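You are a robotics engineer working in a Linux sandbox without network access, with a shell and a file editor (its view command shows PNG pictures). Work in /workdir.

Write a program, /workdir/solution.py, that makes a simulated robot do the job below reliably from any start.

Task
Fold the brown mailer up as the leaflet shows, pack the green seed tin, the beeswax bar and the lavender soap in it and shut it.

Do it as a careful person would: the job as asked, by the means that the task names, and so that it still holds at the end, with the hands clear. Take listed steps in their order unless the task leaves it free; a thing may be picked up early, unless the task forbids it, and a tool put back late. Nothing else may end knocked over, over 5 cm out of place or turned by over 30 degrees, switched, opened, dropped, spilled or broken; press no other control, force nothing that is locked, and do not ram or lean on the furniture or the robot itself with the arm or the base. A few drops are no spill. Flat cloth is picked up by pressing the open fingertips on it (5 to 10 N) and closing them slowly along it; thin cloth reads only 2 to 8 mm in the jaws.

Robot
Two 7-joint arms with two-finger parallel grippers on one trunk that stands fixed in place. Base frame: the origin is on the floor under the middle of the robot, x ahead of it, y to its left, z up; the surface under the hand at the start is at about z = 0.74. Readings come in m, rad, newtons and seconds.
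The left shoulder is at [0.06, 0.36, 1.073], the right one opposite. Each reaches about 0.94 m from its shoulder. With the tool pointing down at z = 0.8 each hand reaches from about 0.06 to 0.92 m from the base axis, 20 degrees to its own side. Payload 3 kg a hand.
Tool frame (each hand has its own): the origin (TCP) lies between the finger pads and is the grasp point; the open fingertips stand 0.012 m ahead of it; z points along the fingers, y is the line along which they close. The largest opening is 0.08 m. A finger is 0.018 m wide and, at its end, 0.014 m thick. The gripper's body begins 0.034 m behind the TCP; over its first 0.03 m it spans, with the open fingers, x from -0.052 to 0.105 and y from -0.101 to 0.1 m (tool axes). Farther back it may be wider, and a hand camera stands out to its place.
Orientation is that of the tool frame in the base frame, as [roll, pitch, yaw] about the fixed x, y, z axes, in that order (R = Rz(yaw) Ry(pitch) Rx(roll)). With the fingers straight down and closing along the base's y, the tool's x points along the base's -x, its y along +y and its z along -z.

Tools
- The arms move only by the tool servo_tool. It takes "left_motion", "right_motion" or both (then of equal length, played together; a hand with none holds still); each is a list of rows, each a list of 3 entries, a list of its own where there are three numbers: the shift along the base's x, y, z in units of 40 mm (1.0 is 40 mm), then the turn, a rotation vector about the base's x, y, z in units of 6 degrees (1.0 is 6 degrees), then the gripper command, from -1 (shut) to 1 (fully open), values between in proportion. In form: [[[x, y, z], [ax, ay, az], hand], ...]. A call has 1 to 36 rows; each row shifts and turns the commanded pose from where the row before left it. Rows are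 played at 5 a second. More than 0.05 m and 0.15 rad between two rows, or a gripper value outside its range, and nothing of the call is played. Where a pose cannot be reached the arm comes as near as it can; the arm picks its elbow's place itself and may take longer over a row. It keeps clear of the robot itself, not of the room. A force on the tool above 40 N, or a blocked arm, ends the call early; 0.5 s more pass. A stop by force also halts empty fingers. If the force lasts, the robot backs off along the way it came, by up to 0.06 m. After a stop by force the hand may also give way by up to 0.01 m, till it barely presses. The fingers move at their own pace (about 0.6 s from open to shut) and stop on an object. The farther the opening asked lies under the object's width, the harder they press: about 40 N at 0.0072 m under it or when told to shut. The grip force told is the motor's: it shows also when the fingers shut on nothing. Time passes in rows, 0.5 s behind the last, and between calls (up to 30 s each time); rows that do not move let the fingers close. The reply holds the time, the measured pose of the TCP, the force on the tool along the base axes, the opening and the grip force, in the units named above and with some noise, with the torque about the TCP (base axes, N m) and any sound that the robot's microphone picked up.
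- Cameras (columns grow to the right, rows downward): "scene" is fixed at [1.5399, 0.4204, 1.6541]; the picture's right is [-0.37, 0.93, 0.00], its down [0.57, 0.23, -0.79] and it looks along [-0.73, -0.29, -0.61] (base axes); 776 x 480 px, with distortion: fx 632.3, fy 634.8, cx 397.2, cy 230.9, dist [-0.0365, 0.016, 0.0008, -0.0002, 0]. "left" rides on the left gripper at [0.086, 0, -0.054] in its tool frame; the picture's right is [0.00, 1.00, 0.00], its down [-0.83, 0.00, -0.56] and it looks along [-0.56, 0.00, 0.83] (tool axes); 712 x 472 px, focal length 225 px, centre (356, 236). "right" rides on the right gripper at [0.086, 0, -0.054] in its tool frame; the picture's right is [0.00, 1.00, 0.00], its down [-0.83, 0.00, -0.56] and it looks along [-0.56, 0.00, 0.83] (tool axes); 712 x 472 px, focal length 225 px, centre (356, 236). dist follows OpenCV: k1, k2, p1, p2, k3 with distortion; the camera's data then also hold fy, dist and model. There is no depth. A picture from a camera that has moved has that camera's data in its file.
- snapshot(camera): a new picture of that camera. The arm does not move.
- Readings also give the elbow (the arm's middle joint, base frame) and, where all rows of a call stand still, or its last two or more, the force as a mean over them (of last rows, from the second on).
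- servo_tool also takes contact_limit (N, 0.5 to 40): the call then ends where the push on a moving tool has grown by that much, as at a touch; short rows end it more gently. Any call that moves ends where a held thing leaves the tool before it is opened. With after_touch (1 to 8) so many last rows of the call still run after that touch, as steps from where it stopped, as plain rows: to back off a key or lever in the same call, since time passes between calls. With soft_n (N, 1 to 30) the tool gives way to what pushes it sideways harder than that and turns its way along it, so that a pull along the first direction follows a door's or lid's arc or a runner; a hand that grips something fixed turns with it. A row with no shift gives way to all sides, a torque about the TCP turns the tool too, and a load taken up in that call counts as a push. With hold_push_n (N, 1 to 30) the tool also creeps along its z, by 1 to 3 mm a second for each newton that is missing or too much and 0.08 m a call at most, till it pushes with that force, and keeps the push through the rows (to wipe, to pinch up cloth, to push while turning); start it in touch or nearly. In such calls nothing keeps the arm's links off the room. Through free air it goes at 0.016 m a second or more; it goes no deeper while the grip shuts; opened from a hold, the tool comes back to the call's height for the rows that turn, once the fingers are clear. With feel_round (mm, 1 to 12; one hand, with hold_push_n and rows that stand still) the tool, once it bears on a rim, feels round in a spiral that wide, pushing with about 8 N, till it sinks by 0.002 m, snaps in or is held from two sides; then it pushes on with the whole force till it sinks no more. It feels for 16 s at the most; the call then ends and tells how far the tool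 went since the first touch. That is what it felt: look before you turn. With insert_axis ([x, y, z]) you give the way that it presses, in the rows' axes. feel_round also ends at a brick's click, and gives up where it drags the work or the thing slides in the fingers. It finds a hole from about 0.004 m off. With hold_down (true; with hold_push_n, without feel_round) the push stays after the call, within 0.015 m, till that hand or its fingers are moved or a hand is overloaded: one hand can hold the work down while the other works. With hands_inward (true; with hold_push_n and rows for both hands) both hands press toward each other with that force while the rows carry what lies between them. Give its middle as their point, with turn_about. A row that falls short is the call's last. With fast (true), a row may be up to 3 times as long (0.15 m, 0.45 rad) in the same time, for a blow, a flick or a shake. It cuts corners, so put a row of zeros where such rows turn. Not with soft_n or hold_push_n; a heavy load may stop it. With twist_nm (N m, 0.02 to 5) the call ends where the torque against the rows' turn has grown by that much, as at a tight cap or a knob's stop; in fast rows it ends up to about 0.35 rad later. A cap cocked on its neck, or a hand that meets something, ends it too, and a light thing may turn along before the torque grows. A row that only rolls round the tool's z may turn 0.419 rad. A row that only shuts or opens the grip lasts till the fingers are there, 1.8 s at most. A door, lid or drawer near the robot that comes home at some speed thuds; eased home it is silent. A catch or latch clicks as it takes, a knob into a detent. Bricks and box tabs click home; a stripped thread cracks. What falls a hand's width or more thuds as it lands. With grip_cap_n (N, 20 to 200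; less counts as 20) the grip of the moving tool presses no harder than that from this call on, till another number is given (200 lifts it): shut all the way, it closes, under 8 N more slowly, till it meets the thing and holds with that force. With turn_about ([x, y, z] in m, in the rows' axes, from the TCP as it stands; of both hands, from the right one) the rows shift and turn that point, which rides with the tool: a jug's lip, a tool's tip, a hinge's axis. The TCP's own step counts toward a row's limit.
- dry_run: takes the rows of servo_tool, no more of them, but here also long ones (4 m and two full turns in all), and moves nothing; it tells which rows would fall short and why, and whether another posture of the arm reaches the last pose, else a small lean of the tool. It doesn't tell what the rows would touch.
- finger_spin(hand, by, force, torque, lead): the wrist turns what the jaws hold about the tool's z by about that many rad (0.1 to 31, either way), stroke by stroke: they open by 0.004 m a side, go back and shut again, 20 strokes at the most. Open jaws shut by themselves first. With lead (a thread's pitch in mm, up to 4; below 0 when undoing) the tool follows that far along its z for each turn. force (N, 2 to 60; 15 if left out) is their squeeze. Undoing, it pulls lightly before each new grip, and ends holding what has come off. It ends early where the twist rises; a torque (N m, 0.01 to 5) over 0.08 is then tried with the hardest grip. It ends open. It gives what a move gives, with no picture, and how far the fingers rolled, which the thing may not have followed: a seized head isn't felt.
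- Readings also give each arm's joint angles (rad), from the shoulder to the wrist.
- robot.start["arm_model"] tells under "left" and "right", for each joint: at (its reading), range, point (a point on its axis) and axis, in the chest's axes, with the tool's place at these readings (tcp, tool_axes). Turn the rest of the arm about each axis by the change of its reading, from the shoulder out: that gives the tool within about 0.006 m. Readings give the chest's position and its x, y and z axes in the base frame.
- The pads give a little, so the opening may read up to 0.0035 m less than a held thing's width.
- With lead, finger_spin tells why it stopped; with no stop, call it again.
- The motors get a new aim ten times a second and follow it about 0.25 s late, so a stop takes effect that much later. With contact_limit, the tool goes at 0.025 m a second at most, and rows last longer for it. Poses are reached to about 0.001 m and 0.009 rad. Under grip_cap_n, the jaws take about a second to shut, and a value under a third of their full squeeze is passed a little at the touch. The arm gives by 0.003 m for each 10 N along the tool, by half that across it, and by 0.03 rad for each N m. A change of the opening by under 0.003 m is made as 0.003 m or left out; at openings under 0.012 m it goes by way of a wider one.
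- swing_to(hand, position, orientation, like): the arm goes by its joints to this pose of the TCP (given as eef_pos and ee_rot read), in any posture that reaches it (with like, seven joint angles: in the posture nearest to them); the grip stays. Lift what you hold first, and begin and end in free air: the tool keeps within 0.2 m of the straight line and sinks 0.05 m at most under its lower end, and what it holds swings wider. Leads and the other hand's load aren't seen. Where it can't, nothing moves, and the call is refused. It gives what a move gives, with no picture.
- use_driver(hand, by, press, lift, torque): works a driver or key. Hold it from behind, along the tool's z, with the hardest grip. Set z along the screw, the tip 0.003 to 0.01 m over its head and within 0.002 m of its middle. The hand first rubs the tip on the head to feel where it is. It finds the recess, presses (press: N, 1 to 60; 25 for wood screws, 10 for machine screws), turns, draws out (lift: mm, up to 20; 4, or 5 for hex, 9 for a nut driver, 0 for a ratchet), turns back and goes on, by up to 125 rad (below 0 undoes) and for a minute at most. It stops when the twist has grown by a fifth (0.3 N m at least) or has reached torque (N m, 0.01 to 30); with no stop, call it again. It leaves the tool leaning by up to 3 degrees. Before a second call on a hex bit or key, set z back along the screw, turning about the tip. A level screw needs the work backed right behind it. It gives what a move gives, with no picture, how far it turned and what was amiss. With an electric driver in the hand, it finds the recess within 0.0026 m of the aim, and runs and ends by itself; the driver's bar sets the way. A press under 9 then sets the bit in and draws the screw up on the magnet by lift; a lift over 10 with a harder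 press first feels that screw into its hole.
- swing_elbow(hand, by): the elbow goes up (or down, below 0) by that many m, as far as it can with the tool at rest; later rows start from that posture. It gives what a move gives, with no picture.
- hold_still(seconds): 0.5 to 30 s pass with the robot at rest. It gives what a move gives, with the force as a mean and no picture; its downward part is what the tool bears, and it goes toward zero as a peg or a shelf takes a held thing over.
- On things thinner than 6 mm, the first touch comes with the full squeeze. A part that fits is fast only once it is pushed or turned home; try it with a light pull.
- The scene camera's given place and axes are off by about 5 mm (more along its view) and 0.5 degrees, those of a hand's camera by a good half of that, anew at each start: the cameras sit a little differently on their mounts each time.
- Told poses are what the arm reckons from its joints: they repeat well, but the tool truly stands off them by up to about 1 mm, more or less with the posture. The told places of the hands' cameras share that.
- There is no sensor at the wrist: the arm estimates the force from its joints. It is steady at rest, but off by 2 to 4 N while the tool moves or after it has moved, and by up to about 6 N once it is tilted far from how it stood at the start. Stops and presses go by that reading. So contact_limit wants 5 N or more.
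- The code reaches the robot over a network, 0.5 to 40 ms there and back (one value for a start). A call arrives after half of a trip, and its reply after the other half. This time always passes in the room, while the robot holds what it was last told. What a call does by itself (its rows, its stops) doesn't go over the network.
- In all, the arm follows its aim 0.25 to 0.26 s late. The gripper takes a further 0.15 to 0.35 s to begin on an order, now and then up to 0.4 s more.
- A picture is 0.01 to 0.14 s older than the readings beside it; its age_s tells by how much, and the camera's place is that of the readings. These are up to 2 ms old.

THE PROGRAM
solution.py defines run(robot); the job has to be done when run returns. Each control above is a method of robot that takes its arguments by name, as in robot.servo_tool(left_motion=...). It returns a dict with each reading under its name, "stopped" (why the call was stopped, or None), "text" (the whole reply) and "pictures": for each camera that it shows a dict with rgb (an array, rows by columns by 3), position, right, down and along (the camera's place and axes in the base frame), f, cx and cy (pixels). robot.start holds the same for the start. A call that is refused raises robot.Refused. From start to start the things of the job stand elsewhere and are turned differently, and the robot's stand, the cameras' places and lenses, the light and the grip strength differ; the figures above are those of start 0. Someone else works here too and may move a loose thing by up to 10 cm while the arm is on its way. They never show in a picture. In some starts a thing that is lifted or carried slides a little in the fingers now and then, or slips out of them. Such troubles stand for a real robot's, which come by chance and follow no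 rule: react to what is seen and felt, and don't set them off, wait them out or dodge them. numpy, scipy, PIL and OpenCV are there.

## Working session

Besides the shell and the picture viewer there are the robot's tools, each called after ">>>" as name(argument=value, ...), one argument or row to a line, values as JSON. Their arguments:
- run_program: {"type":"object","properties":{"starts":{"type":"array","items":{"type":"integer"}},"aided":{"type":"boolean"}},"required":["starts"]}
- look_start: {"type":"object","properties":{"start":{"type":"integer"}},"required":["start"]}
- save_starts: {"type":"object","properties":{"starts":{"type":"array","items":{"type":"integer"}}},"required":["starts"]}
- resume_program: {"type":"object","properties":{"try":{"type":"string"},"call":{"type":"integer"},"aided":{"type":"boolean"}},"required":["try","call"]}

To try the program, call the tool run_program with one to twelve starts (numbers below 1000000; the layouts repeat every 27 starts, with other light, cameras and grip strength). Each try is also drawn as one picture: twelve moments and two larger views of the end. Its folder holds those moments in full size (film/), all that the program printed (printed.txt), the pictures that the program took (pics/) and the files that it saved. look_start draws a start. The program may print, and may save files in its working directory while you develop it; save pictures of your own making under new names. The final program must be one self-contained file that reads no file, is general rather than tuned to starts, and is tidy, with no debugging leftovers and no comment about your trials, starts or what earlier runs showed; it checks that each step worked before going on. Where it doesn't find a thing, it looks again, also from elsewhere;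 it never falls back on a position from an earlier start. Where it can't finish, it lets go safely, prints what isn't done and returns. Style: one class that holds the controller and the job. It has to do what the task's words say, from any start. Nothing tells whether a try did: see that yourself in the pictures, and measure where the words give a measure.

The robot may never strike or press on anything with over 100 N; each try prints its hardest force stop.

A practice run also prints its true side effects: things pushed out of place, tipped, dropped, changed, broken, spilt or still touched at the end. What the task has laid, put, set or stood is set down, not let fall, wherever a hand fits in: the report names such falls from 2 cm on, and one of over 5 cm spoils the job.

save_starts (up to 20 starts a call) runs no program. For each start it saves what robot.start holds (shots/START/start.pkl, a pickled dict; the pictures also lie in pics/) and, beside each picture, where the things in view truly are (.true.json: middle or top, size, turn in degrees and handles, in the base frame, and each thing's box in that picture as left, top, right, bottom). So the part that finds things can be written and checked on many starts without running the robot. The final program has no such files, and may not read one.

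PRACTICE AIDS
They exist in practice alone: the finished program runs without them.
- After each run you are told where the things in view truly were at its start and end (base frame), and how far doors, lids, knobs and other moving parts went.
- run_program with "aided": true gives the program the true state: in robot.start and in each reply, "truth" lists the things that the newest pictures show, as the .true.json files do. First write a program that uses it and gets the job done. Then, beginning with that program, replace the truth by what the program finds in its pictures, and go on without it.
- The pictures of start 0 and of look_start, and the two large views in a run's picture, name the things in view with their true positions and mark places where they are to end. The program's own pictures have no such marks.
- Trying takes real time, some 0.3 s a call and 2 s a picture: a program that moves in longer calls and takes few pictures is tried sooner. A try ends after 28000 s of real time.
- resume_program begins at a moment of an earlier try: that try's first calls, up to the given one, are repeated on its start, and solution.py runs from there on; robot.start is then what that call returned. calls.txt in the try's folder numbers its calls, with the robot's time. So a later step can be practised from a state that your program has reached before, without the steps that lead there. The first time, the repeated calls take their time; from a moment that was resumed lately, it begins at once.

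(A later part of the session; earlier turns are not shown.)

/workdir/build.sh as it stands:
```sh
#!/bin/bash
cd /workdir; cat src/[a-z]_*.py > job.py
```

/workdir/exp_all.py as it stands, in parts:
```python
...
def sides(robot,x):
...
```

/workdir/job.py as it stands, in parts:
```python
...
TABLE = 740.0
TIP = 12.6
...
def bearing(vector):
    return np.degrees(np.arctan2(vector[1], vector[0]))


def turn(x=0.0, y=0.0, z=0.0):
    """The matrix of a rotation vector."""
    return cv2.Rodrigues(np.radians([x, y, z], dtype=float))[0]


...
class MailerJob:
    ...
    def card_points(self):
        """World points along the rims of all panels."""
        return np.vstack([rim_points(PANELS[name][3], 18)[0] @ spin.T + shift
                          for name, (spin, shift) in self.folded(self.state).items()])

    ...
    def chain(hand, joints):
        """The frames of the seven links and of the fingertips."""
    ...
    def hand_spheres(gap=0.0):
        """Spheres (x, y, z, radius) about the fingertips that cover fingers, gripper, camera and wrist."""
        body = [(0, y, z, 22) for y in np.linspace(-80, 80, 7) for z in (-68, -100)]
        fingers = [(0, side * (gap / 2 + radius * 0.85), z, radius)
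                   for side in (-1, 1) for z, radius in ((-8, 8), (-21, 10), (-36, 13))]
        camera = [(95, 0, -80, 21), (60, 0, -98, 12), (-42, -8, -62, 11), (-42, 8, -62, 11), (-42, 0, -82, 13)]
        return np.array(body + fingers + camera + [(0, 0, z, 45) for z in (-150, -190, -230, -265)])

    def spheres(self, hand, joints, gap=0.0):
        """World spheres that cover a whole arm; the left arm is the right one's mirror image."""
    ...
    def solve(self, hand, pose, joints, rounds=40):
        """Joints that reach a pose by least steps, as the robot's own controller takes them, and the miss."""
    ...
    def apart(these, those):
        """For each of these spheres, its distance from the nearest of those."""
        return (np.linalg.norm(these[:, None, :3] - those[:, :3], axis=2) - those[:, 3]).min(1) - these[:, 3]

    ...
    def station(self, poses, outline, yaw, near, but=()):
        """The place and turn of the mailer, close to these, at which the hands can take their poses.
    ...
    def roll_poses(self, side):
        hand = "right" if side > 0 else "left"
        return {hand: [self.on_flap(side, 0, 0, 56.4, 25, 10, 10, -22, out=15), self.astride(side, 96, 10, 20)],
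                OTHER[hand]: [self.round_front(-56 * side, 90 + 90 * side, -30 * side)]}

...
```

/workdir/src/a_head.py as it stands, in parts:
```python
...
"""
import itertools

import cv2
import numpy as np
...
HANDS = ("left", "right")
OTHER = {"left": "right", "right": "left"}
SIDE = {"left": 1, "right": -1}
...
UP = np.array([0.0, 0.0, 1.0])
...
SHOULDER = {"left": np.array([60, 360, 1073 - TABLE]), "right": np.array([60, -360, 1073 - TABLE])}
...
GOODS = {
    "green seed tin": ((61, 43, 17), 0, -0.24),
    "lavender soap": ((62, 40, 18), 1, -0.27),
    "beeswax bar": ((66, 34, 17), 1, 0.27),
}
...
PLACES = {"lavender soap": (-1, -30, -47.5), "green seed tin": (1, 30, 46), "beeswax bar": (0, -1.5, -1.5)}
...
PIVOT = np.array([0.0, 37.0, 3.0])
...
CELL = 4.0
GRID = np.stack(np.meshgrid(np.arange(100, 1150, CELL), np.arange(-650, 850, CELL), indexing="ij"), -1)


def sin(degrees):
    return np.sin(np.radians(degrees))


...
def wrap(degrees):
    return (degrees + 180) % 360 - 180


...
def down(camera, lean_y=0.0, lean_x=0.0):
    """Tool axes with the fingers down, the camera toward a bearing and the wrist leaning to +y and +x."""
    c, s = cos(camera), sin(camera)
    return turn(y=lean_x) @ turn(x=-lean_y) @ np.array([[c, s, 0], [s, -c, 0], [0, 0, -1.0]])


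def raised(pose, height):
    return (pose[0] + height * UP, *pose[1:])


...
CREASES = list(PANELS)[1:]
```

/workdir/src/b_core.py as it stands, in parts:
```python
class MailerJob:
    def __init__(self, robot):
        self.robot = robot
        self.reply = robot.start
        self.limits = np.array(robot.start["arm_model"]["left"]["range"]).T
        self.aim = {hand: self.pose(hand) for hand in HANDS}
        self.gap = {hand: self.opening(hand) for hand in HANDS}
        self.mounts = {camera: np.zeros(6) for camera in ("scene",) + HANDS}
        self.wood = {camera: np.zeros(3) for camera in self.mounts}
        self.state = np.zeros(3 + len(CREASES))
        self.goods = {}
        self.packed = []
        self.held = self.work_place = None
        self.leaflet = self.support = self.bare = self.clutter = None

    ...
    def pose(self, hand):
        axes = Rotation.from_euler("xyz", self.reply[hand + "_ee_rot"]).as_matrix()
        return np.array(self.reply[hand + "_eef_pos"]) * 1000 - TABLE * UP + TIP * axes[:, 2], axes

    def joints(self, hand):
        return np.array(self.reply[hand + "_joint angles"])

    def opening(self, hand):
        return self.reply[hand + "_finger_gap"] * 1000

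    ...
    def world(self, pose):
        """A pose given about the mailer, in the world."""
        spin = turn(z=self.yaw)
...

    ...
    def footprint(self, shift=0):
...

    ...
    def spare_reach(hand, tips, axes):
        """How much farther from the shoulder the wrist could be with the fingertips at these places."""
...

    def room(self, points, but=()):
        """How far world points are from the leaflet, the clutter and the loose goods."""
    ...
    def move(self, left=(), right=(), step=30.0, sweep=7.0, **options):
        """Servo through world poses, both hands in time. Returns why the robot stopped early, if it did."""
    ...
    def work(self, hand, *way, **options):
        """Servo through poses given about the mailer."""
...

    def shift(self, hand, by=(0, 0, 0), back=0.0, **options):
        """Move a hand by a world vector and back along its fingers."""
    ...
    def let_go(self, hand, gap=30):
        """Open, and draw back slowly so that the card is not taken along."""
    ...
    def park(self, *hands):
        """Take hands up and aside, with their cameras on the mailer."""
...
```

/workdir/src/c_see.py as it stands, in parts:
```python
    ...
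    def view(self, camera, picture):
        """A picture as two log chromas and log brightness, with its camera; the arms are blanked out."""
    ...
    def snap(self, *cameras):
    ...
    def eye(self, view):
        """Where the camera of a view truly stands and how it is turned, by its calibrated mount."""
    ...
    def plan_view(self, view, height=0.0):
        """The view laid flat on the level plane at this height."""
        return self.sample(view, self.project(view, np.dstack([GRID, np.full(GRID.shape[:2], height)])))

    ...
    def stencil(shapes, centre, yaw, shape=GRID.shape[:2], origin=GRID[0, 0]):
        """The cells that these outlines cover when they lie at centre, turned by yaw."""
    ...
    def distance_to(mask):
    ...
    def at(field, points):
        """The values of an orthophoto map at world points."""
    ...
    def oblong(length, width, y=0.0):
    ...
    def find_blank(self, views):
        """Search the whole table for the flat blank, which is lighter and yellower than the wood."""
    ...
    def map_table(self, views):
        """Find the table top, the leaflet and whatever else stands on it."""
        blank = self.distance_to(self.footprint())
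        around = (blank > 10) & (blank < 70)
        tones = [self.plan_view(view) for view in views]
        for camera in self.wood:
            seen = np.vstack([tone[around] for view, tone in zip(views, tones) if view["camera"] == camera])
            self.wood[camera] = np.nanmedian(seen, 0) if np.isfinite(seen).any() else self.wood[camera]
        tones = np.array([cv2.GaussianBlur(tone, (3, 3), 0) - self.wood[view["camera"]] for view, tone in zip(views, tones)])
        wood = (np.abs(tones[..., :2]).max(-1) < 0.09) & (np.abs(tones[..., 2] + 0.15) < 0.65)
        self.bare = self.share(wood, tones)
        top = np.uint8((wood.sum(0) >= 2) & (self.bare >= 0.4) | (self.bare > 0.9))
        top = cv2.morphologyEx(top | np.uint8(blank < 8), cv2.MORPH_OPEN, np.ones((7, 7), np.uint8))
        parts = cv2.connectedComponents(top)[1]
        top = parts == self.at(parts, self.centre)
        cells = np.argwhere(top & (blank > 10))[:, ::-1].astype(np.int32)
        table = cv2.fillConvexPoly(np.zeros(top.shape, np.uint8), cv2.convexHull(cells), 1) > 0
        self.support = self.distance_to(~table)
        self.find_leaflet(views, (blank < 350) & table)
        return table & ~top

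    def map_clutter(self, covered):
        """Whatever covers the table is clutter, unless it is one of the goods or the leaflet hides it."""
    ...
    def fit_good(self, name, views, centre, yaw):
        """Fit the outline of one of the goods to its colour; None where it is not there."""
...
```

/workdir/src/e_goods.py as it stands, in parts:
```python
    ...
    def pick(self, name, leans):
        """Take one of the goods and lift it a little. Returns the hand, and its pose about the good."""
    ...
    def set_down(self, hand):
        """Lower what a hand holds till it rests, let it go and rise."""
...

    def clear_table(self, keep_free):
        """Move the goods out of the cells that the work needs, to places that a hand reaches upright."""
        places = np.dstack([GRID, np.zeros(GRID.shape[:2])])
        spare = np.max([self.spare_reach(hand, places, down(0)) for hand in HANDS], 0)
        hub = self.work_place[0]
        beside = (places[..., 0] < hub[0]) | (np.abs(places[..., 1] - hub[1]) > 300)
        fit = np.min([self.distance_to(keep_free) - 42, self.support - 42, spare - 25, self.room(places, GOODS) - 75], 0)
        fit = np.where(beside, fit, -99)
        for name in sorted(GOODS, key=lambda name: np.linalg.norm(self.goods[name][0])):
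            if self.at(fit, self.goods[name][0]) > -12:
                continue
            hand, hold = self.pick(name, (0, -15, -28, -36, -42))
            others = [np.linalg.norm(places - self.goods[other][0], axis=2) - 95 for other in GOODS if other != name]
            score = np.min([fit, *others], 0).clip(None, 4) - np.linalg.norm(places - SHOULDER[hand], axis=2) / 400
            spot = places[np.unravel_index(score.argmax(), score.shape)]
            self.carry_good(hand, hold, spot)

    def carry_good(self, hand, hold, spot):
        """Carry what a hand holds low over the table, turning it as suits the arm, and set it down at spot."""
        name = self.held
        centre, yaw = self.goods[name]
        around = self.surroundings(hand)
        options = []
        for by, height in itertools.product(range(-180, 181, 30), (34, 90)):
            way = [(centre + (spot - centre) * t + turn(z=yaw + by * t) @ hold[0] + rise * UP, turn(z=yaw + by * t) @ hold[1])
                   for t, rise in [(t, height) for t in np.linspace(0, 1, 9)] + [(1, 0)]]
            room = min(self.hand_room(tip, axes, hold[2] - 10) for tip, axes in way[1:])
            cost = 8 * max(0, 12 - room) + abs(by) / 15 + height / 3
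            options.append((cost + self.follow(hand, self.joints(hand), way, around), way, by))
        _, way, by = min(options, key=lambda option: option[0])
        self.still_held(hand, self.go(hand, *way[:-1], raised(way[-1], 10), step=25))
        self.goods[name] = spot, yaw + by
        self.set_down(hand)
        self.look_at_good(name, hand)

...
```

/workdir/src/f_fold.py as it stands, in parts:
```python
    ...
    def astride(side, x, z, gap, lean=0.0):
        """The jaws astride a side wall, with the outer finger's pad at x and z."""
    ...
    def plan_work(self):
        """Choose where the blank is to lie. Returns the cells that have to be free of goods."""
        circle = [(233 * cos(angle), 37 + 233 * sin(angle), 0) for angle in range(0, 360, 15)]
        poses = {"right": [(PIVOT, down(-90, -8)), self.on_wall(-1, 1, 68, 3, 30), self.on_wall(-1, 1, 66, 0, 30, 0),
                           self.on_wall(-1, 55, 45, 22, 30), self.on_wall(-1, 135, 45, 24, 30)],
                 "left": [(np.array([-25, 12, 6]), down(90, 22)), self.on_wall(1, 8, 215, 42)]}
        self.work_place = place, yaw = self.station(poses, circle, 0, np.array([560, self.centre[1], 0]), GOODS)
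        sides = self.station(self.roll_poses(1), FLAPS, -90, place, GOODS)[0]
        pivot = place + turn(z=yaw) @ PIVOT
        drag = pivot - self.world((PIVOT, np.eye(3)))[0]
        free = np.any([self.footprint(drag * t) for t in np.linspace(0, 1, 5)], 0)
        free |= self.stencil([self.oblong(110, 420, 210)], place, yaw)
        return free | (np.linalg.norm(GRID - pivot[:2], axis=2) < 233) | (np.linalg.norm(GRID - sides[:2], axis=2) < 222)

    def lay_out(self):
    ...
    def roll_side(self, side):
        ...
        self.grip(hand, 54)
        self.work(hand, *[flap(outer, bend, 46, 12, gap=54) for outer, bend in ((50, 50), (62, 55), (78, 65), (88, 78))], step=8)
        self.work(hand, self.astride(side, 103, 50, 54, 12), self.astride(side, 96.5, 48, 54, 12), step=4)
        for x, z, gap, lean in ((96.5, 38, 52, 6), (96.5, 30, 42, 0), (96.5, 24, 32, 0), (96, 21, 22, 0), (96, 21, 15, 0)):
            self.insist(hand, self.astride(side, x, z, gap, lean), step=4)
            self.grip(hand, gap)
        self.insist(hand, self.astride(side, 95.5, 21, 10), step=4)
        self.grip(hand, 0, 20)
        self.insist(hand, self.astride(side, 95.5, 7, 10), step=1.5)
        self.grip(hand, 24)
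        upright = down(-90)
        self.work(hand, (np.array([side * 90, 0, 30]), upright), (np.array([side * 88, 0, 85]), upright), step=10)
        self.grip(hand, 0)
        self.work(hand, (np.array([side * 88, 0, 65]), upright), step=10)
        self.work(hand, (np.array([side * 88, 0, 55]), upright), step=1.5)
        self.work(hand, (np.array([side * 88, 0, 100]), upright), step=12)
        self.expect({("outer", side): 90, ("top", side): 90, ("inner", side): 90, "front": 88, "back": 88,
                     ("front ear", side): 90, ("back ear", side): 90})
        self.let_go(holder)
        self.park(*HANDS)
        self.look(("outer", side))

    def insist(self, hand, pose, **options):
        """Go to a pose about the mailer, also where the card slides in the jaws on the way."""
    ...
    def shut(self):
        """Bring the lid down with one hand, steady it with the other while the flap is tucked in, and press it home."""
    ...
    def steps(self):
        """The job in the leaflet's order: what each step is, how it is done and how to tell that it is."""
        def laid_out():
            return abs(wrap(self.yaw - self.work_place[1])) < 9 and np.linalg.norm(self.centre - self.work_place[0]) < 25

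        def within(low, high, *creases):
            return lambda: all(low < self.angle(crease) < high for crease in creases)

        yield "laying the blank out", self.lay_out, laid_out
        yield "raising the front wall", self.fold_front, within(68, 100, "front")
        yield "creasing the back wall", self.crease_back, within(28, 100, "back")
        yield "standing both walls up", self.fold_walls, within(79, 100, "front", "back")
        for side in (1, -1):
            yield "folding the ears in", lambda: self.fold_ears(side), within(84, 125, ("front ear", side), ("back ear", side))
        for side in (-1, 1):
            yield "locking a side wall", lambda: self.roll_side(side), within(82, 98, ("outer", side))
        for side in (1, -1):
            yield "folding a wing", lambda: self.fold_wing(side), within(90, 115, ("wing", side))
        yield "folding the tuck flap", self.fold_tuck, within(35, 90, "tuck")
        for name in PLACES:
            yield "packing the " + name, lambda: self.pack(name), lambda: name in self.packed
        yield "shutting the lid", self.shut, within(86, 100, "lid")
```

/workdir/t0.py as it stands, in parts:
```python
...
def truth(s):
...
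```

```bash
cd /workdir && cat > src/d_track.py <<'EOF'
    # ------------------------------------------------------------------ following the mailer

    def look(self, *creases):
        """Fit the mailer's place and creases to new pictures; the creases named may be far from what is expected."""
        self.track(self.snap("scene", *HANDS), creases)

    def look_at_good(self, name, hand):
        """Find one of the goods again, wherever it now is. Returns how far its ends have moved."""
        was, were = self.goods[name]
        views = self.snap(hand)
        seen = self.fit_good(name, views, was, were)
        if not seen or np.linalg.norm(seen[0] - was) > 6:
            seen = self.seek_good(name, views + self.snap("scene", OTHER[hand]), hand)
        self.goods[name] = seen[0], were + wrap(2 * (seen[1] - were)) / 2
        return np.linalg.norm(seen[0] - was) + 30 * abs(sin(seen[1] - were))

    def seek_good(self, name, views, hand):
        raise NotImplementedError

    def check_packed(self, hand):
        raise NotImplementedError

EOF
cat > src/g_main.py <<'EOF'

    def survey(self):
        """Find the blank, the leaflet and the goods, and calibrate the cameras on the blank."""
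        views = [self.view(camera, picture) for camera, picture in self.robot.start["pictures"].items()]
        self.move(*[[raised(self.aim[hand], max(0, 330 - self.aim[hand][0][2]))] for hand in HANDS], step=40)
        for spread in (0, 120, 240):
            if spread:
                self.move(*[[(np.array([480, (140 + spread) * SIDE[hand], 330]), down(135 * SIDE[hand]))] for hand in HANDS], step=40)
                views += self.snap("scene", *HANDS)
            if self.find_blank(views):
                break
        else:
            raise RuntimeError("the blank is not to be seen")
        x, y, _ = self.world((PIVOT, np.eye(3)))[0]
        for ahead, camera in ((max(x - 190, 380), 135), (min(x + 50, 660), 45)):
            self.move(*[[(np.array([ahead, y + 190 * SIDE[hand], 330]), down(camera * SIDE[hand]))] for hand in HANDS], step=40)
            views += self.snap("scene", *HANDS)
        self.calibrate(views)
        covered = self.map_table(views)
        self.find_goods(views)
        self.map_clutter(covered)

    def recover(self):
        """After a mishap, put down what is held, get both hands clear and look afresh."""
        for hand in sorted(HANDS, key=lambda hand: -self.pose(hand)[0][2]):
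            self.aim[hand] = self.pose(hand)
            if self.held and self.opening(hand) > 25 and self.gap[hand] == 0:
                self.set_down(hand)
            elif self.aim[hand][0][2] < 200:
                self.let_go(hand, max(self.gap[hand], self.opening(hand) + 16 * (self.opening(hand) > 1)))
                self.shift(hand, 50 * UP, step=15)
        self.look(*CREASES)
        self.park(*HANDS)
        self.look(*CREASES)

    def attempt(self, name, work, done):
        """Do a step until it is seen to be done."""
        for _ in range(4):
            try:
                work()
            except (RuntimeError, self.robot.Refused) as trouble:
                print(f"{name}: {trouble}")
                for _ in range(3):
                    try:
                        self.recover()
                        break
                    except (RuntimeError, self.robot.Refused) as trouble:
                        print(f"getting clear: {trouble}")
            if done():
                return True
        return False

    def run(self):
        steps = list(self.steps())
        for index, step in enumerate(steps):
            if not self.attempt(*step):
                print("Not done: " + ", ".join(name for name, *_ in steps[index:]))
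                return
        print("The mailer is folded, packed and shut.")


def run(robot):
    MailerJob(robot).run()
EOF
python3 - <<'EOF'
import re
p='/workdir/src/f_fold.py'; s=open(p).read()
old=s[s.index('        yield "laying the blank out"'):]
new='''        yield "finding the things", self.survey, lambda: self.clutter is not None
        yield "making room", self.clear_table, lambda: not self.in_the_way()
        yield "laying the blank out", self.lay_out, laid_out
        yield "raising the front wall", self.fold_front, within(68, 100, "front")
        yield "creasing the back wall", self.crease_back, within(28, 100, "back")
        yield "standing both walls up", self.fold_walls, within(79, 100, "front", "back")
        for side in (1, -1):
            yield "folding the ears in", partial(self.fold_ears, side), within(84, 125, ("front ear", side), ("back ear", side))
        for side in (-1, 1):
            yield "locking a side wall", partial(self.roll_side, side), within(82, 98, ("outer", side))
        for side in (1, -1):
            yield "folding a wing", partial(self.fold_wing, side), within(90, 115, ("wing", side))
        yield "folding the tuck flap", self.fold_tuck, within(35, 90, "tuck")
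        for name in PLACES:
            yield "packing the " + name, partial(self.pack, name), partial(self.packed.count, name)
        yield "shutting the lid", self.shut, within(86, 100, "lid")
'''
s=s.replace(old,new)
s=s.replace('''        self.insist(hand, self.astride(side, 95.5, 7, 10), step=1.5)''','''        self.insist(hand, self.astride(side, 95.5, 9, 10), step=1.5)''')
s=s.replace('''        self.work(hand, (np.array([side * 88, 0, 65]), upright), step=10)
        self.work(hand, (np.array([side * 88, 0, 55]), upright), step=1.5)''','''        self.work(hand, (np.array([side * 88, 0, 70]), upright), step=10)
        self.work(hand, (np.array([side * 88, 0, 58]), upright), step=1.2, contact_limit=16)''')
s=s.replace('''        """Choose where the blank is to lie. Returns the cells that have to be free of goods."""''','''        """Choose where the blank is to lie, and rate every cell of the table as a place for the goods meanwhile."""''')
s=s.replace('''        return free | (np.linalg.norm(GRID - pivot[:2], axis=2) < 233) | (np.linalg.norm(GRID - sides[:2], axis=2) < 222)
''','''        free |= (np.linalg.norm(GRID - pivot[:2], axis=2) < 233) | (np.linalg.norm(GRID - sides[:2], axis=2) < 222)
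        spare = np.max([self.spare_reach(hand, PLANE, down(0)) for hand in HANDS], 0)
        beside = (GRID[..., 0] < place[0]) | (np.abs(GRID[..., 1] - place[1]) > 300)
        fit = np.min([self.distance_to(free) - 42, self.support - 42, spare - 25, self.room(PLANE, GOODS) - 75], 0)
        self.siding = np.where(beside, fit, -99)
''')
open(p,'w').write(s)
p='/workdir/src/e_goods.py'; s=open(p).read()
old=s[s.index('    def clear_table'):s.index('    def carry_good')]
new='''    def in_the_way(self):
        return [name for name, (centre, _) in self.goods.items() if self.at(self.siding, centre) < min(-12, self.siding.max() - 30)]

    def clear_table(self):
        """Move the goods out of the way of the work, to places that a hand reaches upright."""
        for name in sorted(self.in_the_way(), key=lambda name: np.linalg.norm(self.goods[name][0])):
            hand, hold = self.pick(name, (0, -15, -28, -36, -42))
            others = [np.linalg.norm(PLANE - self.goods[other][0], axis=2) - 95 for other in GOODS if other != name]
            score = np.min([self.siding, *others], 0).clip(None, 4) - np.linalg.norm(PLANE - SHOULDER[hand], axis=2) / 400
            self.carry_good(hand, hold, PLANE[np.unravel_index(score.argmax(), score.shape)])

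'''
s=s.replace(old,new); open(p,'w').write(s)
p='/workdir/src/a_head.py'; s=open(p).read()
s=s.replace('import itertools\n','import itertools\nfrom functools import partial\n')
s=s.replace('''indexing="ij"), -1)
''','''indexing="ij"), -1)
PLANE = np.dstack([GRID, np.zeros(GRID.shape[:2])])
''')
open(p,'w').write(s)
p='/workdir/src/b_core.py'; s=open(p).read()
s=s.replace('self.leaflet = self.support = self.bare = self.clutter = None','self.leaflet = self.support = self.bare = self.clutter = self.siding = None')
open(p,'w').write(s)
p='/workdir/src/c_see.py'; s=open(p).read()
s=s.replace('np.dstack([GRID, np.full(GRID.shape[:2], height)])','PLANE + height * UP')
s=s.replace('''        top = np.uint8((wood.sum(0) >= 2) & (self.bare >= 0.4) | (self.bare > 0.9))''','''        top = np.uint8((wood.sum(0) >= 2) & (self.bare >= 0.4))''')
open(p,'w').write(s)
p='/workdir/src/g_main.py'; s=open(p).read()
s=s.replace('''        self.map_clutter(covered)
''','''        self.map_clutter(covered)
        self.plan_work()
''').replace('self.clutter is not None','self.siding is not None')
open(p,'w').write(s)
p='/workdir/src/f_fold.py'; s=open(p).read()
s=s.replace('self.clutter is not None','self.siding is not None'); open(p,'w').write(s)
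EOF
./build.sh && python3 -c "import job"
```

```text
(no output)
```

```bash
cd /workdir && cat > mock.py <<'EOF'
import pickle,sys,time,inspect,os,json,warnings
os.environ['OMP_NUM_THREADS']=os.environ['OPENBLAS_NUM_THREADS']='1'
from job import *
from t0 import truth
np.set_printoptions(precision=0,suppress=True,linewidth=200); cv2.setNumThreads(1)
class Refused(Exception): pass
class Fake:
    Refused=Refused
    def __init__(s,S):
        s.start=S; s.q={h:np.array(S[h+'_joint angles']) for h in HANDS}; s.gap={h:80. for h in HANDS}; s.hold={h:0 for h in HANDS}
        s.cmd={}; s.calls=0; s.t=0; s.w={}
    def bind(s,j):
        s.j=j
        for h in HANDS: s.sync(h)
        j.reply=s.out(); j.aim={h:j.pose(h) for h in HANDS}
    def sync(s,h):
        F=s.j.chain(h,s.q[h])[7]; s.cmd[h]=(F[:3,3]-TIP*F[:3,2],F[:3,:3])
    def out(s):
        o={'stopped':None,'text':'','clock':s.t}
        for h in HANDS:
            F=s.j.chain(h,s.q[h])[7]
            o[h+'_eef_pos']=(F[:3,3]-TIP*F[:3,2]+TABLE*UP)/1000; o[h+'_ee_rot']=Rotation.from_matrix(F[:3,:3]).as_euler('xyz')
            o[h+'_joint angles']=s.q[h].copy(); o[h+'_finger_gap']=max(s.gap[h],s.hold[h])/1000; o[h+'_wrist_force']=[0,0,0]
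        return o
    def note(s,k,v):
        if v<s.w.get(k,(1e9,))[0]:
            s.w[k]=(v,'<'.join(f"{f.function}:{f.lineno}" for f in [inspect.getframeinfo(x[0],0) for x in s.stack()] if f.function not in('move','go','work','come','attempt','run','shift','grip') and f.filename.endswith('job.py')) if v<s.lim[k] else '')
    lim={'arms':4,'room':3,'miss':-2,'link':15,'joint':4,'card':0}
    def stack(s):
        f=sys._getframe(); o=[]
        while f: o.append((f,)); f=f.f_back
        return o
    def check(s,hs,swing=False):
        j=s.j; B={h:j.spheres(h,s.q[h],max(s.gap[h],s.hold[h])) for h in HANDS}
        s.note('arms',j.apart(B['left'],B['right']).min()); n=len(j.hand_spheres())
        for h in hs:
            b=B[h]
            if j.clutter is not None: s.note('room',(j.room(b[:,:3],GOODS if 'pick' in [f[0].f_code.co_name for f in s.stack()] or s.step in('making room',) else ())-b[:,3]).min())
            card=j.card_points(); card=np.c_[card,np.zeros(len(card))]
            cols=np.array([(*SHOULDER[side][:2], z, 70) for side in HANDS for z in (20, 100, 180)])
            s.note('link',min((b[:-n,2]-b[:-n,3]).min(),j.apart(b[2:-n],card).min(),j.apart(b[2:],cols).min()))
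            if swing: s.note('card',j.apart(b,card).min())
            s.note('joint',100*np.abs(s.q[h]-j.limits).min())
    def servo_tool(s,left_motion=None,right_motion=None,**kw):
        M={h:m for h,m in zip(HANDS,(left_motion,right_motion)) if m}; n=len(next(iter(M.values()))); acc=0
        assert n<=36 and all(len(m)==n for m in M.values())
        s.calls+=1; s.t+=n*.2+.5
        for i in range(n):
            for h in M:
                d,a,g=M[h][i]; d=np.array(d)*40; a=np.array(a)*6
                assert np.linalg.norm(d)<=50 and np.linalg.norm(a)<=8.59 and -1<=g<=1,(d,a,g)
                p,R=s.cmd[h]; s.cmd[h]=(p+d,turn(*a)@R); acc+=np.linalg.norm(d)+3*np.linalg.norm(a); g=(g+1)*40
                if g==0 and s.gap[h]>0:
                    fs={f[0].f_code.co_name:f[0] for f in s.stack()}
                    s.hold[h]=fs['pick'].f_locals['width'] if 'pick' in fs else 3 if 'take_hold' in fs else 0
                if g>s.hold[h]: s.hold[h]=0
                s.gap[h]=g
            if acc>25 or i==n-1:
                acc=0
                for h in M:
                    p,R=s.cmd[h]
                    if 'hold_push_n' in kw: p=p+R[:,2]*(p[2]+TIP*R[2,2]-3)/-R[2,2]; s.cmd[h]=(p,R)
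                    s.q[h],miss=s.j.solve(h,(p+TIP*R[:,2],R),s.q[h]); s.note('miss',-miss)
                s.check(M)
        return s.out()
    def swing_to(s,hand,position,orientation,like):
        R=Rotation.from_euler('xyz',orientation).as_matrix(); p=np.array(position)*1000-TABLE*UP
        q,miss=s.j.solve(hand,(p+TIP*R[:,2],R),np.array(like)); q0=s.q[hand]; s.calls+=1; s.t+=4
        if miss>3: raise Refused('reach')
        for t in np.linspace(0.1,1,10): s.q[hand]=q0+(q-q0)*t; s.check([hand],True)
        s.sync(hand); return s.out()
    def hold_still(s,seconds): s.calls+=1; s.t+=seconds; return s.out()
class Mock(MailerJob):
    def survey(s):
        T=truth(s.n); f=f'shots/{s.n}/maps.pkl'; m=T['brown mailer']; s.state[:3]=*np.array(m['centre'][:2])*1000,m['yaw']
        for n in GOODS: s.goods[n]=(np.array([*T[n]['centre'][:2],0])*1000,T[n]['yaw'])
        if not os.path.exists(f):
            V=[s.view(c,p) for c,p in s.robot.start['pictures'].items()]; cov=s.map_table(V); s.map_clutter(cov)
            pickle.dump((s.leaflet,s.support,s.clutter),open(f,'wb'))
        s.leaflet,s.support,s.clutter=pickle.load(open(f,'rb'))
        if 'mailer leaflet' in T:
            l=T['mailer leaflet']; s.leaflet=(np.array([*l['centre'][:2],0])*1000-turn(z=l['yaw'])@[0,96.5,0],l['yaw'])
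        if s.n not in(4,12):
            s.support=s.distance_to((GRID[...,0]<215)|(GRID[...,1]>s.leaflet[0][1]+420)); s.clutter=s.distance_to(GRID[...,0]>1010)
        x,y,_=s.world((PIVOT,np.eye(3)))[0]
        s.move(*[[raised(s.aim[h],max(0,330-s.aim[h][0][2]))] for h in HANDS],step=40)
        for ahead,camera in((max(x-190,380),135),(min(x+50,660),45)):
            s.move(*[[(np.array([ahead,y+190*SIDE[h],330]),down(camera*SIDE[h]))] for h in HANDS],step=40)
        s.plan_work()
    def look(s,*c): s.looks+=1
    def look_at_good(s,*a): s.looks+=.33; return 0
    def check_packed(s,*a): pass
    def attempt(s,name,work,done):
        r=s.robot; r.w={}; r.step=name; t=time.time(); c=r.calls; err=''
        try: work()
        except (RuntimeError,Refused) as e:
            import traceback; err=f' FAIL {e} '+'<'.join(f"{f.name}:{f.lineno}" for f in traceback.extract_tb(e.__traceback__)[:0:-1] if f.name not in('move','go','work','come'))
        bad=' '.join(f"{k}={v[0]:.0f}[{v[1]}]" for k,v in r.w.items() if v[0]<r.lim[k])
        if bad or err or s.verbose or not done(): print(f"{s.n:2} {name[:22]:22} {s.state[:3]} c{r.calls-c} {time.time()-t:.0f}s {bad}{err}{'' if done() else ' NOTDONE'}",flush=True)
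        return not err
if __name__=='__main__':
    v='-v' in sys.argv
    for n in [int(a) for a in sys.argv[1:] if a!='-v'] or range(27):
        r=Fake(pickle.load(open(f'shots/{n}/start.pkl','rb'))); j=Mock(r); j.n=n; j.looks=0; j.verbose=v; r.bind(j); t=time.time()
        import io,contextlib,builtins,job
        job.print=lambda *a:None
        j.run(); print(f"{n:2} == calls {r.calls} looks {j.looks:.0f} robot {r.t:.0f}s cpu {time.time()-t:.0f}s",flush=True)
EOF
python3 mock.py -v 14 2>&1 | tail -40
```

```text
14 finding the things     [621. -43. 172.] c3 5s 
14 making room            [621. -43. 172.] c11 1s joint=0[carry_good:805<clear_table:790] miss=-300[set_down:779<carry_good:807<clear_table:790] FAIL the right hand fell short shift:375<set_down:779<carry_good:807<clear_table:790 NOTDONE
14 == calls 14 looks 1 robot 28s cpu 6s
```

```bash
cd /workdir && cat > dbg.py <<'EOF'
from mock import *
n=int(sys.argv[1]); r=Fake(pickle.load(open(f'shots/{n}/start.pkl','rb'))); j=Mock(r); j.n=n; j.looks=0; j.verbose=1; r.bind(j); r.step=''
j.survey(); print(j.work_place,j.leaflet,j.goods,j.in_the_way(),j.siding.max())
oc=j.carry_good
def cg(hand,hold,spot):
    print(hand,j.held,spot,hold,j.joints(hand)*100); oc(hand,hold,spot)
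j.carry_good=cg
j.clear_table()
EOF
python3 dbg.py 14 2>&1 | tail -20
```

```text
    self.carry_good(hand, hold, PLANE[np.unravel_index(score.argmax(), score.shape)])
    ~~~~~~~~~~~~~~~^^^^^^^^^^^^^^^^^^^^^^^^^^^^^^^^^^^^^^^^^^^^^^^^^^^^^^^^^^^^^^^^^^
  File "/workdir/dbg.py", line 6, in cg
    print(hand,j.held,spot,hold,j.joints(hand)*100); oc(hand,hold,spot)
                                                     ~~^^^^^^^^^^^^^^^^
  File "/workdir/job.py", line 807, in carry_good
    self.set_down(hand)
    ~~~~~~~~~~~~~^^^^^^
  File "/workdir/job.py", line 779, in set_down
    self.shift(hand, 60 * UP, step=15)
    ~~~~~~~~~~^^^^^^^^^^^^^^^^^^^^^^^^
  File "/workdir/job.py", line 375, in shift
    return self.go(hand, (tip + by - back * axes[:, 2], axes), **options)
           ~~~~~~~^^^^^^^^^^^^^^^^^^^^^^^^^^^^^^^^^^^^^^^^^^^^^^^^^^^^^^^
  File "/workdir/job.py", line 366, in go
    return self.move(**{hand: way}, **options)
           ~~~~~~~~~^^^^^^^^^^^^^^^^^^^^^^^^^^
  File "/workdir/job.py", line 362, in move
    raise RuntimeError(f"the {hand} hand fell short")
RuntimeError: the right hand fell short
```

```bash
cd /workdir && python3 dbg.py 14 2>&1 | head -12
```

```text
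(array([560., -43.,   0.]), np.int64(0)) (array([ 642., -307.,    0.]), 174.0) {'green seed tin': (array([871.,  72.,   0.]), 52.0), 'lavender soap': (array([347., -61.,   0.]), -107.0), 'beeswax bar': (array([893., -77.,   0.]), 81.0)} ['green seed tin', 'lavender soap', 'beeswax bar'] 93.83299172397716
right lavender soap [ 260. -362.    0.] (array([0., 0., 6.]), array([[ 1., -0.,  0.],
       [ 0., -1.,  0.],
       [ 0.,  0., -1.]]), 62.0) [ 81.  34.  -0. 264.   1.  16. -47.]
Traceback (most recent call last):
  File "/workdir/dbg.py", line 8, in <module>
    j.clear_table()
    ~~~~~~~~~~~~~^^
  File "/workdir/job.py", line 790, in clear_table
    self.carry_good(hand, hold, PLANE[np.unravel_index(score.argmax(), score.shape)])
    ~~~~~~~~~~~~~~~^^^^^^^^^^^^^^^^^^^^^^^^^^^^^^^^^^^^^^^^^^^^^^^^^^^^^^^^^^^^^^^^^^
  File "/workdir/dbg.py", line 6, in cg
```

```bash
cd /workdir && python3 - <<'EOF'
p='/workdir/src/e_goods.py'; s=open(p).read()
s=s.replace('''            score = np.min([self.siding, *others], 0).clip(None, 4) - np.linalg.norm(PLANE - SHOULDER[hand], axis=2) / 400
''','''            reach = np.linalg.norm(GRID - SHOULDER[hand][:2], axis=2)
            score = np.min([self.siding, reach - 320, 600 - reach, *others], 0).clip(None, 4) - reach / 400
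''')
open(p,'w').write(s)
EOF
./build.sh; python3 mock.py -v 14 2>&1 | tail -40
```

```text
14 finding the things     [621. -43. 172.] c3 0s 
14 making room            [621. -43. 172.] c11 1s room=-27[set_down:776<carry_good:808<clear_table:791] joint=0[carry_good:806<clear_table:791] miss=-16[carry_good:806<clear_table:791] FAIL no free way for the right hand travel:430<park:442<pick:747<clear_table:787 NOTDONE
14 == calls 14 looks 1 robot 30s cpu 1s
```

```bash
cd /workdir && python3 - <<'EOF'
s=open('dbg.py').read()
s=s.replace("oc(hand,hold,spot)\n","oc(hand,hold,spot); print(j.joints(hand)*100,j.goods)\n")
s=s.replace("j.clear_table()","print(j.limits*100)\ncv2.imwrite('pics/o.png',cv2.resize(((j.siding.clip(-30,30)+30)*4).astype('u1')[::-1,::-1],None,fx=2,fy=2))\nj.clear_table()")
open('dbg.py','w').write(s)
EOF
python3 dbg.py 14 2>&1 | head -12
```

```text
(array([560., -43.,   0.]), np.int64(0)) (array([ 642., -307.,    0.]), 174.0) {'green seed tin': (array([871.,  72.,   0.]), 52.0), 'lavender soap': (array([347., -61.,   0.]), -107.0), 'beeswax bar': (array([893., -77.,   0.]), 81.0)} ['green seed tin', 'lavender soap', 'beeswax bar'] 93.83299172397716
[[-286. -173. -286.   10. -286.  -58. -365.]
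 [ 286.  173.  286.  304.  286.  312.  208.]]
right lavender soap [ 296. -582.    0.] (array([0., 0., 6.]), array([[ 1., -0.,  0.],
       [ 0., -1.,  0.],
       [ 0.,  0., -1.]]), 62.0) [ 81.  34.  -0. 264.   1.  16. -47.]
[  59.    9. -122.  293.   43.   20.   81.] {'green seed tin': (array([871.,  72.,   0.]), 52.0), 'lavender soap': (array([ 296., -582.,    0.]), -287.0), 'beeswax bar': (array([893., -77.,   0.]), 81.0)}
Traceback (most recent call last):
  File "/workdir/dbg.py", line 10, in <module>
    j.clear_table()
    ~~~~~~~~~~~~~^^
  File "/workdir/job.py", line 787, in clear_table
```

```bash
cd /workdir && python3 - <<'EOF'
p='/workdir/src/e_goods.py'; s=open(p).read()
s=s.replace('''            score = np.min([self.siding, reach - 320, 600 - reach, *others], 0).clip(None, 4) - reach / 400
''','''            score = np.min([self.siding, reach - 320, 700 - reach, *others], 0).clip(None, 4)
            score -= (reach + 2 * np.linalg.norm(PLANE - self.work_place[0], axis=2)) / 300
''')
open(p,'w').write(s)
p='/workdir/src/f_fold.py'; s=open(p).read()
s=s.replace('''        fit = np.min([self.distance_to(free) - 42, self.support - 42, spare - 25, self.room(PLANE, GOODS) - 75], 0)
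''','''        fit = np.min([self.distance_to(free) - 42, self.support - 42, spare - 25, self.room(PLANE, GOODS) - 75,
                      450 - np.linalg.norm(PLANE - place, axis=2)], 0)
''')
open(p,'w').write(s)
EOF
./build.sh; python3 mock.py -v 14 2>&1 | tail -40
```

```text
14 finding the things     [621. -43. 172.] c3 0s 
14 making room            [621. -43. 172.] c34 2s room=-48[carry_good:807<clear_table:792] joint=0[set_down:779<carry_good:809<clear_table:792] miss=-13[set_down:779<carry_good:809<clear_table:792]
14 laying the blank out   [621. -43. 172.] c0 0s  FAIL no free way for the right hand travel:430<lay_out:1000 NOTDONE
14 == calls 37 looks 4 robot 79s cpu 3s
```

```bash
cd /workdir && python3 - <<'EOF'
s=open('mock.py').read()
s=s.replace('''    def out(s):
''','''    trace=None
    def out(s,hs=()):
        if s.trace and s.step.startswith(s.trace):
            w='<'.join(f"{f[0].f_code.co_name}:{f[0].f_lineno}" for f in s.stack() if f[0].f_code.co_name not in('move','go','work','come','attempt','run','shift','grip') and f[0].f_code.co_filename.endswith('job.py'))
            for h in hs:
                F=s.j.chain(h,s.q[h])[7]; print('   ',h[0],F[:3,3],f"cam {bearing(F[:3,0]):.0f} lean {np.degrees(np.arccos(min(1,-F[2,2]))):.0f}",s.q[h]*100,w)
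''').replace('''                s.check(M)
        return s.out()''','''                s.check(M)
        return s.out(M)''').replace("s.sync(hand); return s.out()","s.sync(hand); return s.out([hand])")
s=s.replace("if a!='-v']","if a.isdigit()]").replace("    v='-v' in sys.argv\n","    v='-v' in sys.argv; Fake.trace=tuple(a[2:] for a in sys.argv if a.startswith('-t')); Fake.step=''\n")
open('mock.py','w').write(s)
EOF
python3 mock.py -v 14 -tmak 2>&1 | tail -40
```

```text
14 finding the things     [621. -43. 172.] c3 0s 
    l [520. 187. 300.] cam 110 lean 0 [ 37. -15.  -1. 229.  -0. 100. -86.] travel:419<park:442<pick:747<clear_table:787
    r [347. -61.  76.] cam -107 lean 0 [ 81.  14.  -1. 268.   0.  32. -47.] travel:419<pick:748<clear_table:787
    r [347. -61.  76.] cam -107 lean 0 [ 81.  14.  -1. 268.   0.  32. -47.] travel:428<pick:748<clear_table:787
    r [347. -61.  30.] cam -107 lean 0 [ 81.  30.  -0. 265.   1.  19. -47.] pick:751<clear_table:787
    r [347. -61.   6.] cam -107 lean 0 [ 81.  38.  -0. 263.   1.  13. -47.] pick:752<clear_table:787
    r [347. -61.   6.] cam -107 lean 0 [ 81.  38.  -0. 263.   1.  13. -47.] pick:754<clear_table:787
    r [347. -61.  18.] cam -107 lean 0 [ 81.  34.  -0. 264.   1.  16. -47.] pick:755<clear_table:787
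    r [ 360. -258.   16.] cam 73 lean 0 [ 90.  28. -31. 283. 108.   9. 139.] carry_good:807<clear_table:792
    r [ 360. -258.    4.] cam 73 lean 0 [ 81.  34. -21. 279. 121.   7. 127.] set_down:776<carry_good:809<clear_table:792
    r [ 360. -258.    4.] cam 73 lean 0 [ 81.  34. -21. 279. 121.   7. 127.] set_down:777<carry_good:809<clear_table:792
    r [ 360. -258.   64.] cam 77 lean 0 [ 146.    1. -111.  297.    8.   17.  208.] set_down:779<carry_good:809<clear_table:792
    r [ 360. -258.  350.] cam 73 lean 0 [ 12. -78.  17. 267.  13. 125. 207.] travel:417<park:442<pick:747<clear_table:787
    r [ 520. -273.  350.] cam -110 lean 0 [  19.  -26.   -0.  228.   -0.  113. -103.] travel:419<park:442<pick:747<clear_table:787
    r [ 520. -273.  300.] cam -110 lean 0 [  19.  -22.   -0.  236.   -0.  100. -103.] travel:428<park:442<pick:747<clear_table:787
    l [874.  71.  79.] cam -26 lean 36 [  12.  115.   30.  115.  -40.   26. -307.] travel:419<pick:748<clear_table:787
    l [873.  71.  33.] cam -26 lean 36 [  14.  127.   28.  106.  -41.   23. -308.] pick:751<clear_table:787
    l [874.  71.   9.] cam -26 lean 36 [  15.  133.   28.  100.  -40.   22. -310.] pick:752<clear_table:787
    l [874.  71.   9.] cam -26 lean 36 [  15.  133.   28.  100.  -40.   22. -310.] pick:754<clear_table:787
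    l [873.  71.  21.] cam -26 lean 36 [  15.  130.   28.  103.  -41.   23. -309.] pick:755<clear_table:787
    l [ 263. -194.   19.] cam 4 lean 36 [ 225.   99.  -87.  208.   19.   39. -161.] carry_good:807<clear_table:792
    l [ 263. -194.    6.] cam 4 lean 36 [ 223.  102.  -85.  207.   20.   37. -160.] set_down:776<carry_good:809<clear_table:792
    l [ 263. -194.    6.] cam 4 lean 36 [ 223.  102.  -85.  207.   20.   37. -160.] set_down:777<carry_good:809<clear_table:792
    l [ 263. -194.   67.] cam 4 lean 36 [ 231.   90.  -95.  212.   16.   44. -164.] set_down:779<carry_good:809<clear_table:792
    l [520. 187. 300.] cam 110 lean 0 [ 37. -15.  -1. 229.  -0. 100. -86.] travel:419<park:442<pick:747<clear_table:787
    r [887. -76.  79.] cam -9 lean 42 [  40.  119.  -10.  101.  -74.   40. -198.] travel:419<pick:748<clear_table:787
    r [887. -76.  79.] cam -9 lean 42 [  40.  119.  -10.  101.  -74.   40. -198.] travel:428<pick:748<clear_table:787
    r [887. -76.  33.] cam -9 lean 42 [  40.  131.  -11.   90.  -74.   39. -196.] pick:751<clear_table:787
    r [887. -76.   9.] cam -9 lean 42 [  39.  139.  -11.   81.  -73.   39. -197.] pick:752<clear_table:787
    r [887. -76.   9.] cam -9 lean 42 [  39.  139.  -11.   81.  -73.   39. -197.] pick:754<clear_table:787
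    r [887. -76.  21.] cam -9 lean 42 [  40.  135.  -11.   86.  -74.   39. -196.] pick:755<clear_table:787
    r [ 350. -449.   19.] cam -69 lean 42 [ 155.  131. -122.  291. -108.  -52.  -29.] carry_good:807<clear_table:792
    r [ 350. -449.    7.] cam -69 lean 42 [ 154.  134. -117.  289. -103.  -54.  -29.] set_down:776<carry_good:809<clear_table:792
    r [ 350. -449.    7.] cam -69 lean 42 [ 154.  134. -117.  289. -103.  -54.  -29.] set_down:777<carry_good:809<clear_table:792
    r [ 350. -449.   67.] cam -69 lean 42 [ 161.  114. -144.  294. -134.  -40.  -27.] set_down:779<carry_good:809<clear_table:792
14 making room            [621. -43. 172.] c34 2s room=-48[carry_good:807<clear_table:792] joint=0[set_down:779<carry_good:809<clear_table:792] miss=-13[set_down:779<carry_good:809<clear_table:792]
14 laying the blank out   [621. -43. 172.] c0 0s  FAIL no free way for the right hand travel:430<lay_out:1000 NOTDONE
14 == calls 37 looks 4 robot 79s cpu 3s
```

```bash
cd /workdir && cat > dbg.py <<'EOF'
from mock import *
ims=[]
for n in list(map(int,sys.argv[1:])) or range(27):
    r=Fake(pickle.load(open(f'shots/{n}/start.pkl','rb'))); j=Mock(r); j.n=n; j.looks=0; j.verbose=1; r.bind(j); r.step=''
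    j.survey(); place,yaw=j.work_place
    sides=j.station(j.roll_poses(1), FLAPS, -90, place, GOODS); print(n,j.work_place,sides,'foot',j.leaflet[0],j.in_the_way())
    im=np.dstack([(j.support>0)*70,(j.siding>0)*200,(j.support>0)*70]).astype('u1'); im[j.footprint()]=(90,90,160)
    im[j.stencil([p[3] for p in PANELS.values()],place,yaw)]+=np.uint8([90,40,40])
    im[j.stencil([j.oblong(420,6)],*j.leaflet)]=255; im[j.clutter==0]=(0,0,255)
    for g,(c,y) in j.goods.items(): im[j.stencil([j.oblong(60,40)],c,y)]=(0,255,255)
    im=im[:235,40:330][::-1,::-1].copy(); cv2.putText(im,str(n),(3,25),0,1,(0,255,255),2); ims.append(cv2.resize(im,None,fx=.75,fy=.75,interpolation=cv2.INTER_AREA))
ims+=[ims[0]*0]*(-len(ims)%7); cv2.imwrite('pics/o.png',np.vstack([np.hstack(ims[i:i+7]) for i in range(0,len(ims),7)]))
EOF
python3 dbg.py 2>&1 | cut -c1-170
```

```text
0 (array([560., -13.,   0.]), np.int64(0)) (array([656.,  59.,   0.]), np.int64(-100)) foot [ 487. -266.    0.] ['green seed tin', 'lavender soap', 'beeswax bar']
1 (array([560., -30.,   0.]), np.int64(0)) (array([464.,   6.,   0.]), np.int64(-100)) foot [ 639. -283.    0.] ['green seed tin', 'lavender soap', 'beeswax bar']
2 (array([560.,  85.,   0.]), np.int64(0)) (array([404.,  97.,   0.]), np.int64(-90)) foot [ 490. -226.    0.] ['green seed tin', 'lavender soap', 'beeswax bar']
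3 (array([560., -22.,   0.]), np.int64(0)) (array([332.,   2.,   0.]), np.int64(-90)) foot [ 559. -255.    0.] ['green seed tin', 'lavender soap', 'beeswax bar']
4 (array([620., 154.,   0.]), np.int64(0)) (array([620., 154.,   0.]), np.int64(-90)) foot [976. 170.   0.] ['green seed tin', 'lavender soap', 'beeswax bar']
5 (array([560.,   3.,   0.]), np.int64(0)) (array([740.,   3.,   0.]), np.int64(-80)) foot [ 517. -273.    0.] ['green seed tin', 'lavender soap', 'beeswax bar']
6 (array([560.,  33.,   0.]), np.int64(0)) (array([488.,  33.,   0.]), np.int64(-100)) foot [ 662. -246.    0.] ['green seed tin', 'lavender soap', 'beeswax bar']
7 (array([560., 177.,   0.]), np.int64(0)) (array([368., 189.,   0.]), np.int64(-100)) foot [ 541. -121.    0.] ['green seed tin', 'lavender soap', 'beeswax bar']
8 (array([560., 143.,   0.]), np.int64(0)) (array([476., 143.,   0.]), np.int64(-100)) foot [ 653. -164.    0.] ['green seed tin', 'lavender soap', 'beeswax bar']
9 (array([560.,  33.,   0.]), np.int64(0)) (array([560.,  57.,   0.]), np.int64(-100)) foot [ 611. -266.    0.] ['green seed tin', 'beeswax bar']
10 (array([560., 191.,   0.]), np.int64(0)) (array([404., 191.,   0.]), np.int64(-100)) foot [ 580. -117.    0.] ['green seed tin', 'lavender soap', 'beeswax bar']
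11 (array([560., 144.,   0.]), np.int64(0)) (array([680., 192.,   0.]), np.int64(-90)) foot [ 551. -132.    0.] ['green seed tin', 'beeswax bar']
12 (array([620., 162.,   0.]), np.int64(0)) (array([620., 162.,   0.]), np.int64(-90)) foot [976. 182.   0.] ['green seed tin', 'lavender soap']
13 (array([560.,  27.,   0.]), np.int64(0)) (array([476.,  75.,   0.]), np.int64(-90)) foot [ 633. -248.    0.] ['green seed tin', 'lavender soap', 'beeswax bar']
14 (array([560., -43.,   0.]), np.int64(0)) (array([464., -19.,   0.]), np.int64(-100)) foot [ 642. -307.    0.] ['green seed tin', 'lavender soap', 'beeswax bar']
15 (array([560., 125.,   0.]), np.int64(0)) (array([560., 221.,   0.]), np.int64(-90)) foot [685. -99.   0.] ['green seed tin', 'lavender soap', 'beeswax bar']
16 (array([560., 124.,   0.]), np.int64(0)) (array([500., 160.,   0.]), np.int64(-100)) foot [ 544. -161.    0.] ['green seed tin', 'lavender soap', 'beeswax bar']
17 (array([560.,  -7.,   0.]), np.int64(0)) (array([536.,  89.,   0.]), np.int64(-90)) foot [ 596. -233.    0.] ['green seed tin', 'beeswax bar']
18 (array([560.,  44.,   0.]), np.int64(0)) (array([380.,  44.,   0.]), np.int64(-100)) foot [ 555. -262.    0.] ['green seed tin', 'lavender soap', 'beeswax bar']
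19 (array([560.,  90.,   0.]), np.int64(0)) (array([524.,  90.,   0.]), np.int64(-100)) foot [ 696. -230.    0.] ['green seed tin', 'lavender soap', 'beeswax bar']
20 (array([560.,  49.,   0.]), np.int64(0)) (array([536.,  85.,   0.]), np.int64(-90)) foot [ 632. -237.    0.] ['green seed tin', 'beeswax bar']
21 (array([560., -21.,   0.]), np.int64(0)) (array([560.,  27.,   0.]), np.int64(-90)) foot [ 619. -300.    0.] ['green seed tin', 'lavender soap', 'beeswax bar']
22 (array([560., -15.,   0.]), np.int64(0)) (array([332.,  33.,   0.]), np.int64(-90)) foot [ 561. -287.    0.] ['green seed tin', 'lavender soap', 'beeswax bar']
23 (array([ 560., -101.,    0.]), np.int64(0)) (array([536., -29.,   0.]), np.int64(-90)) foot [ 693. -323.    0.] ['green seed tin', 'lavender soap', 'beeswax bar']
24 (array([548.,  -2.,   0.]), np.int64(0)) (array([512.,  94.,   0.]), np.int64(-90)) foot [ 551. -233.    0.] ['green seed tin', 'lavender soap', 'beeswax bar']
25 (array([560., 220.,   0.]), np.int64(0)) (array([524., 304.,   0.]), np.int64(-100)) foot [597. -18.   0.] ['green seed tin', 'lavender soap', 'beeswax bar']
26 (array([560., 109.,   0.]), np.int64(0)) (array([344., 121.,   0.]), np.int64(-90)) foot [ 533. -203.    0.] ['green seed tin', 'lavender soap', 'beeswax bar']
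```

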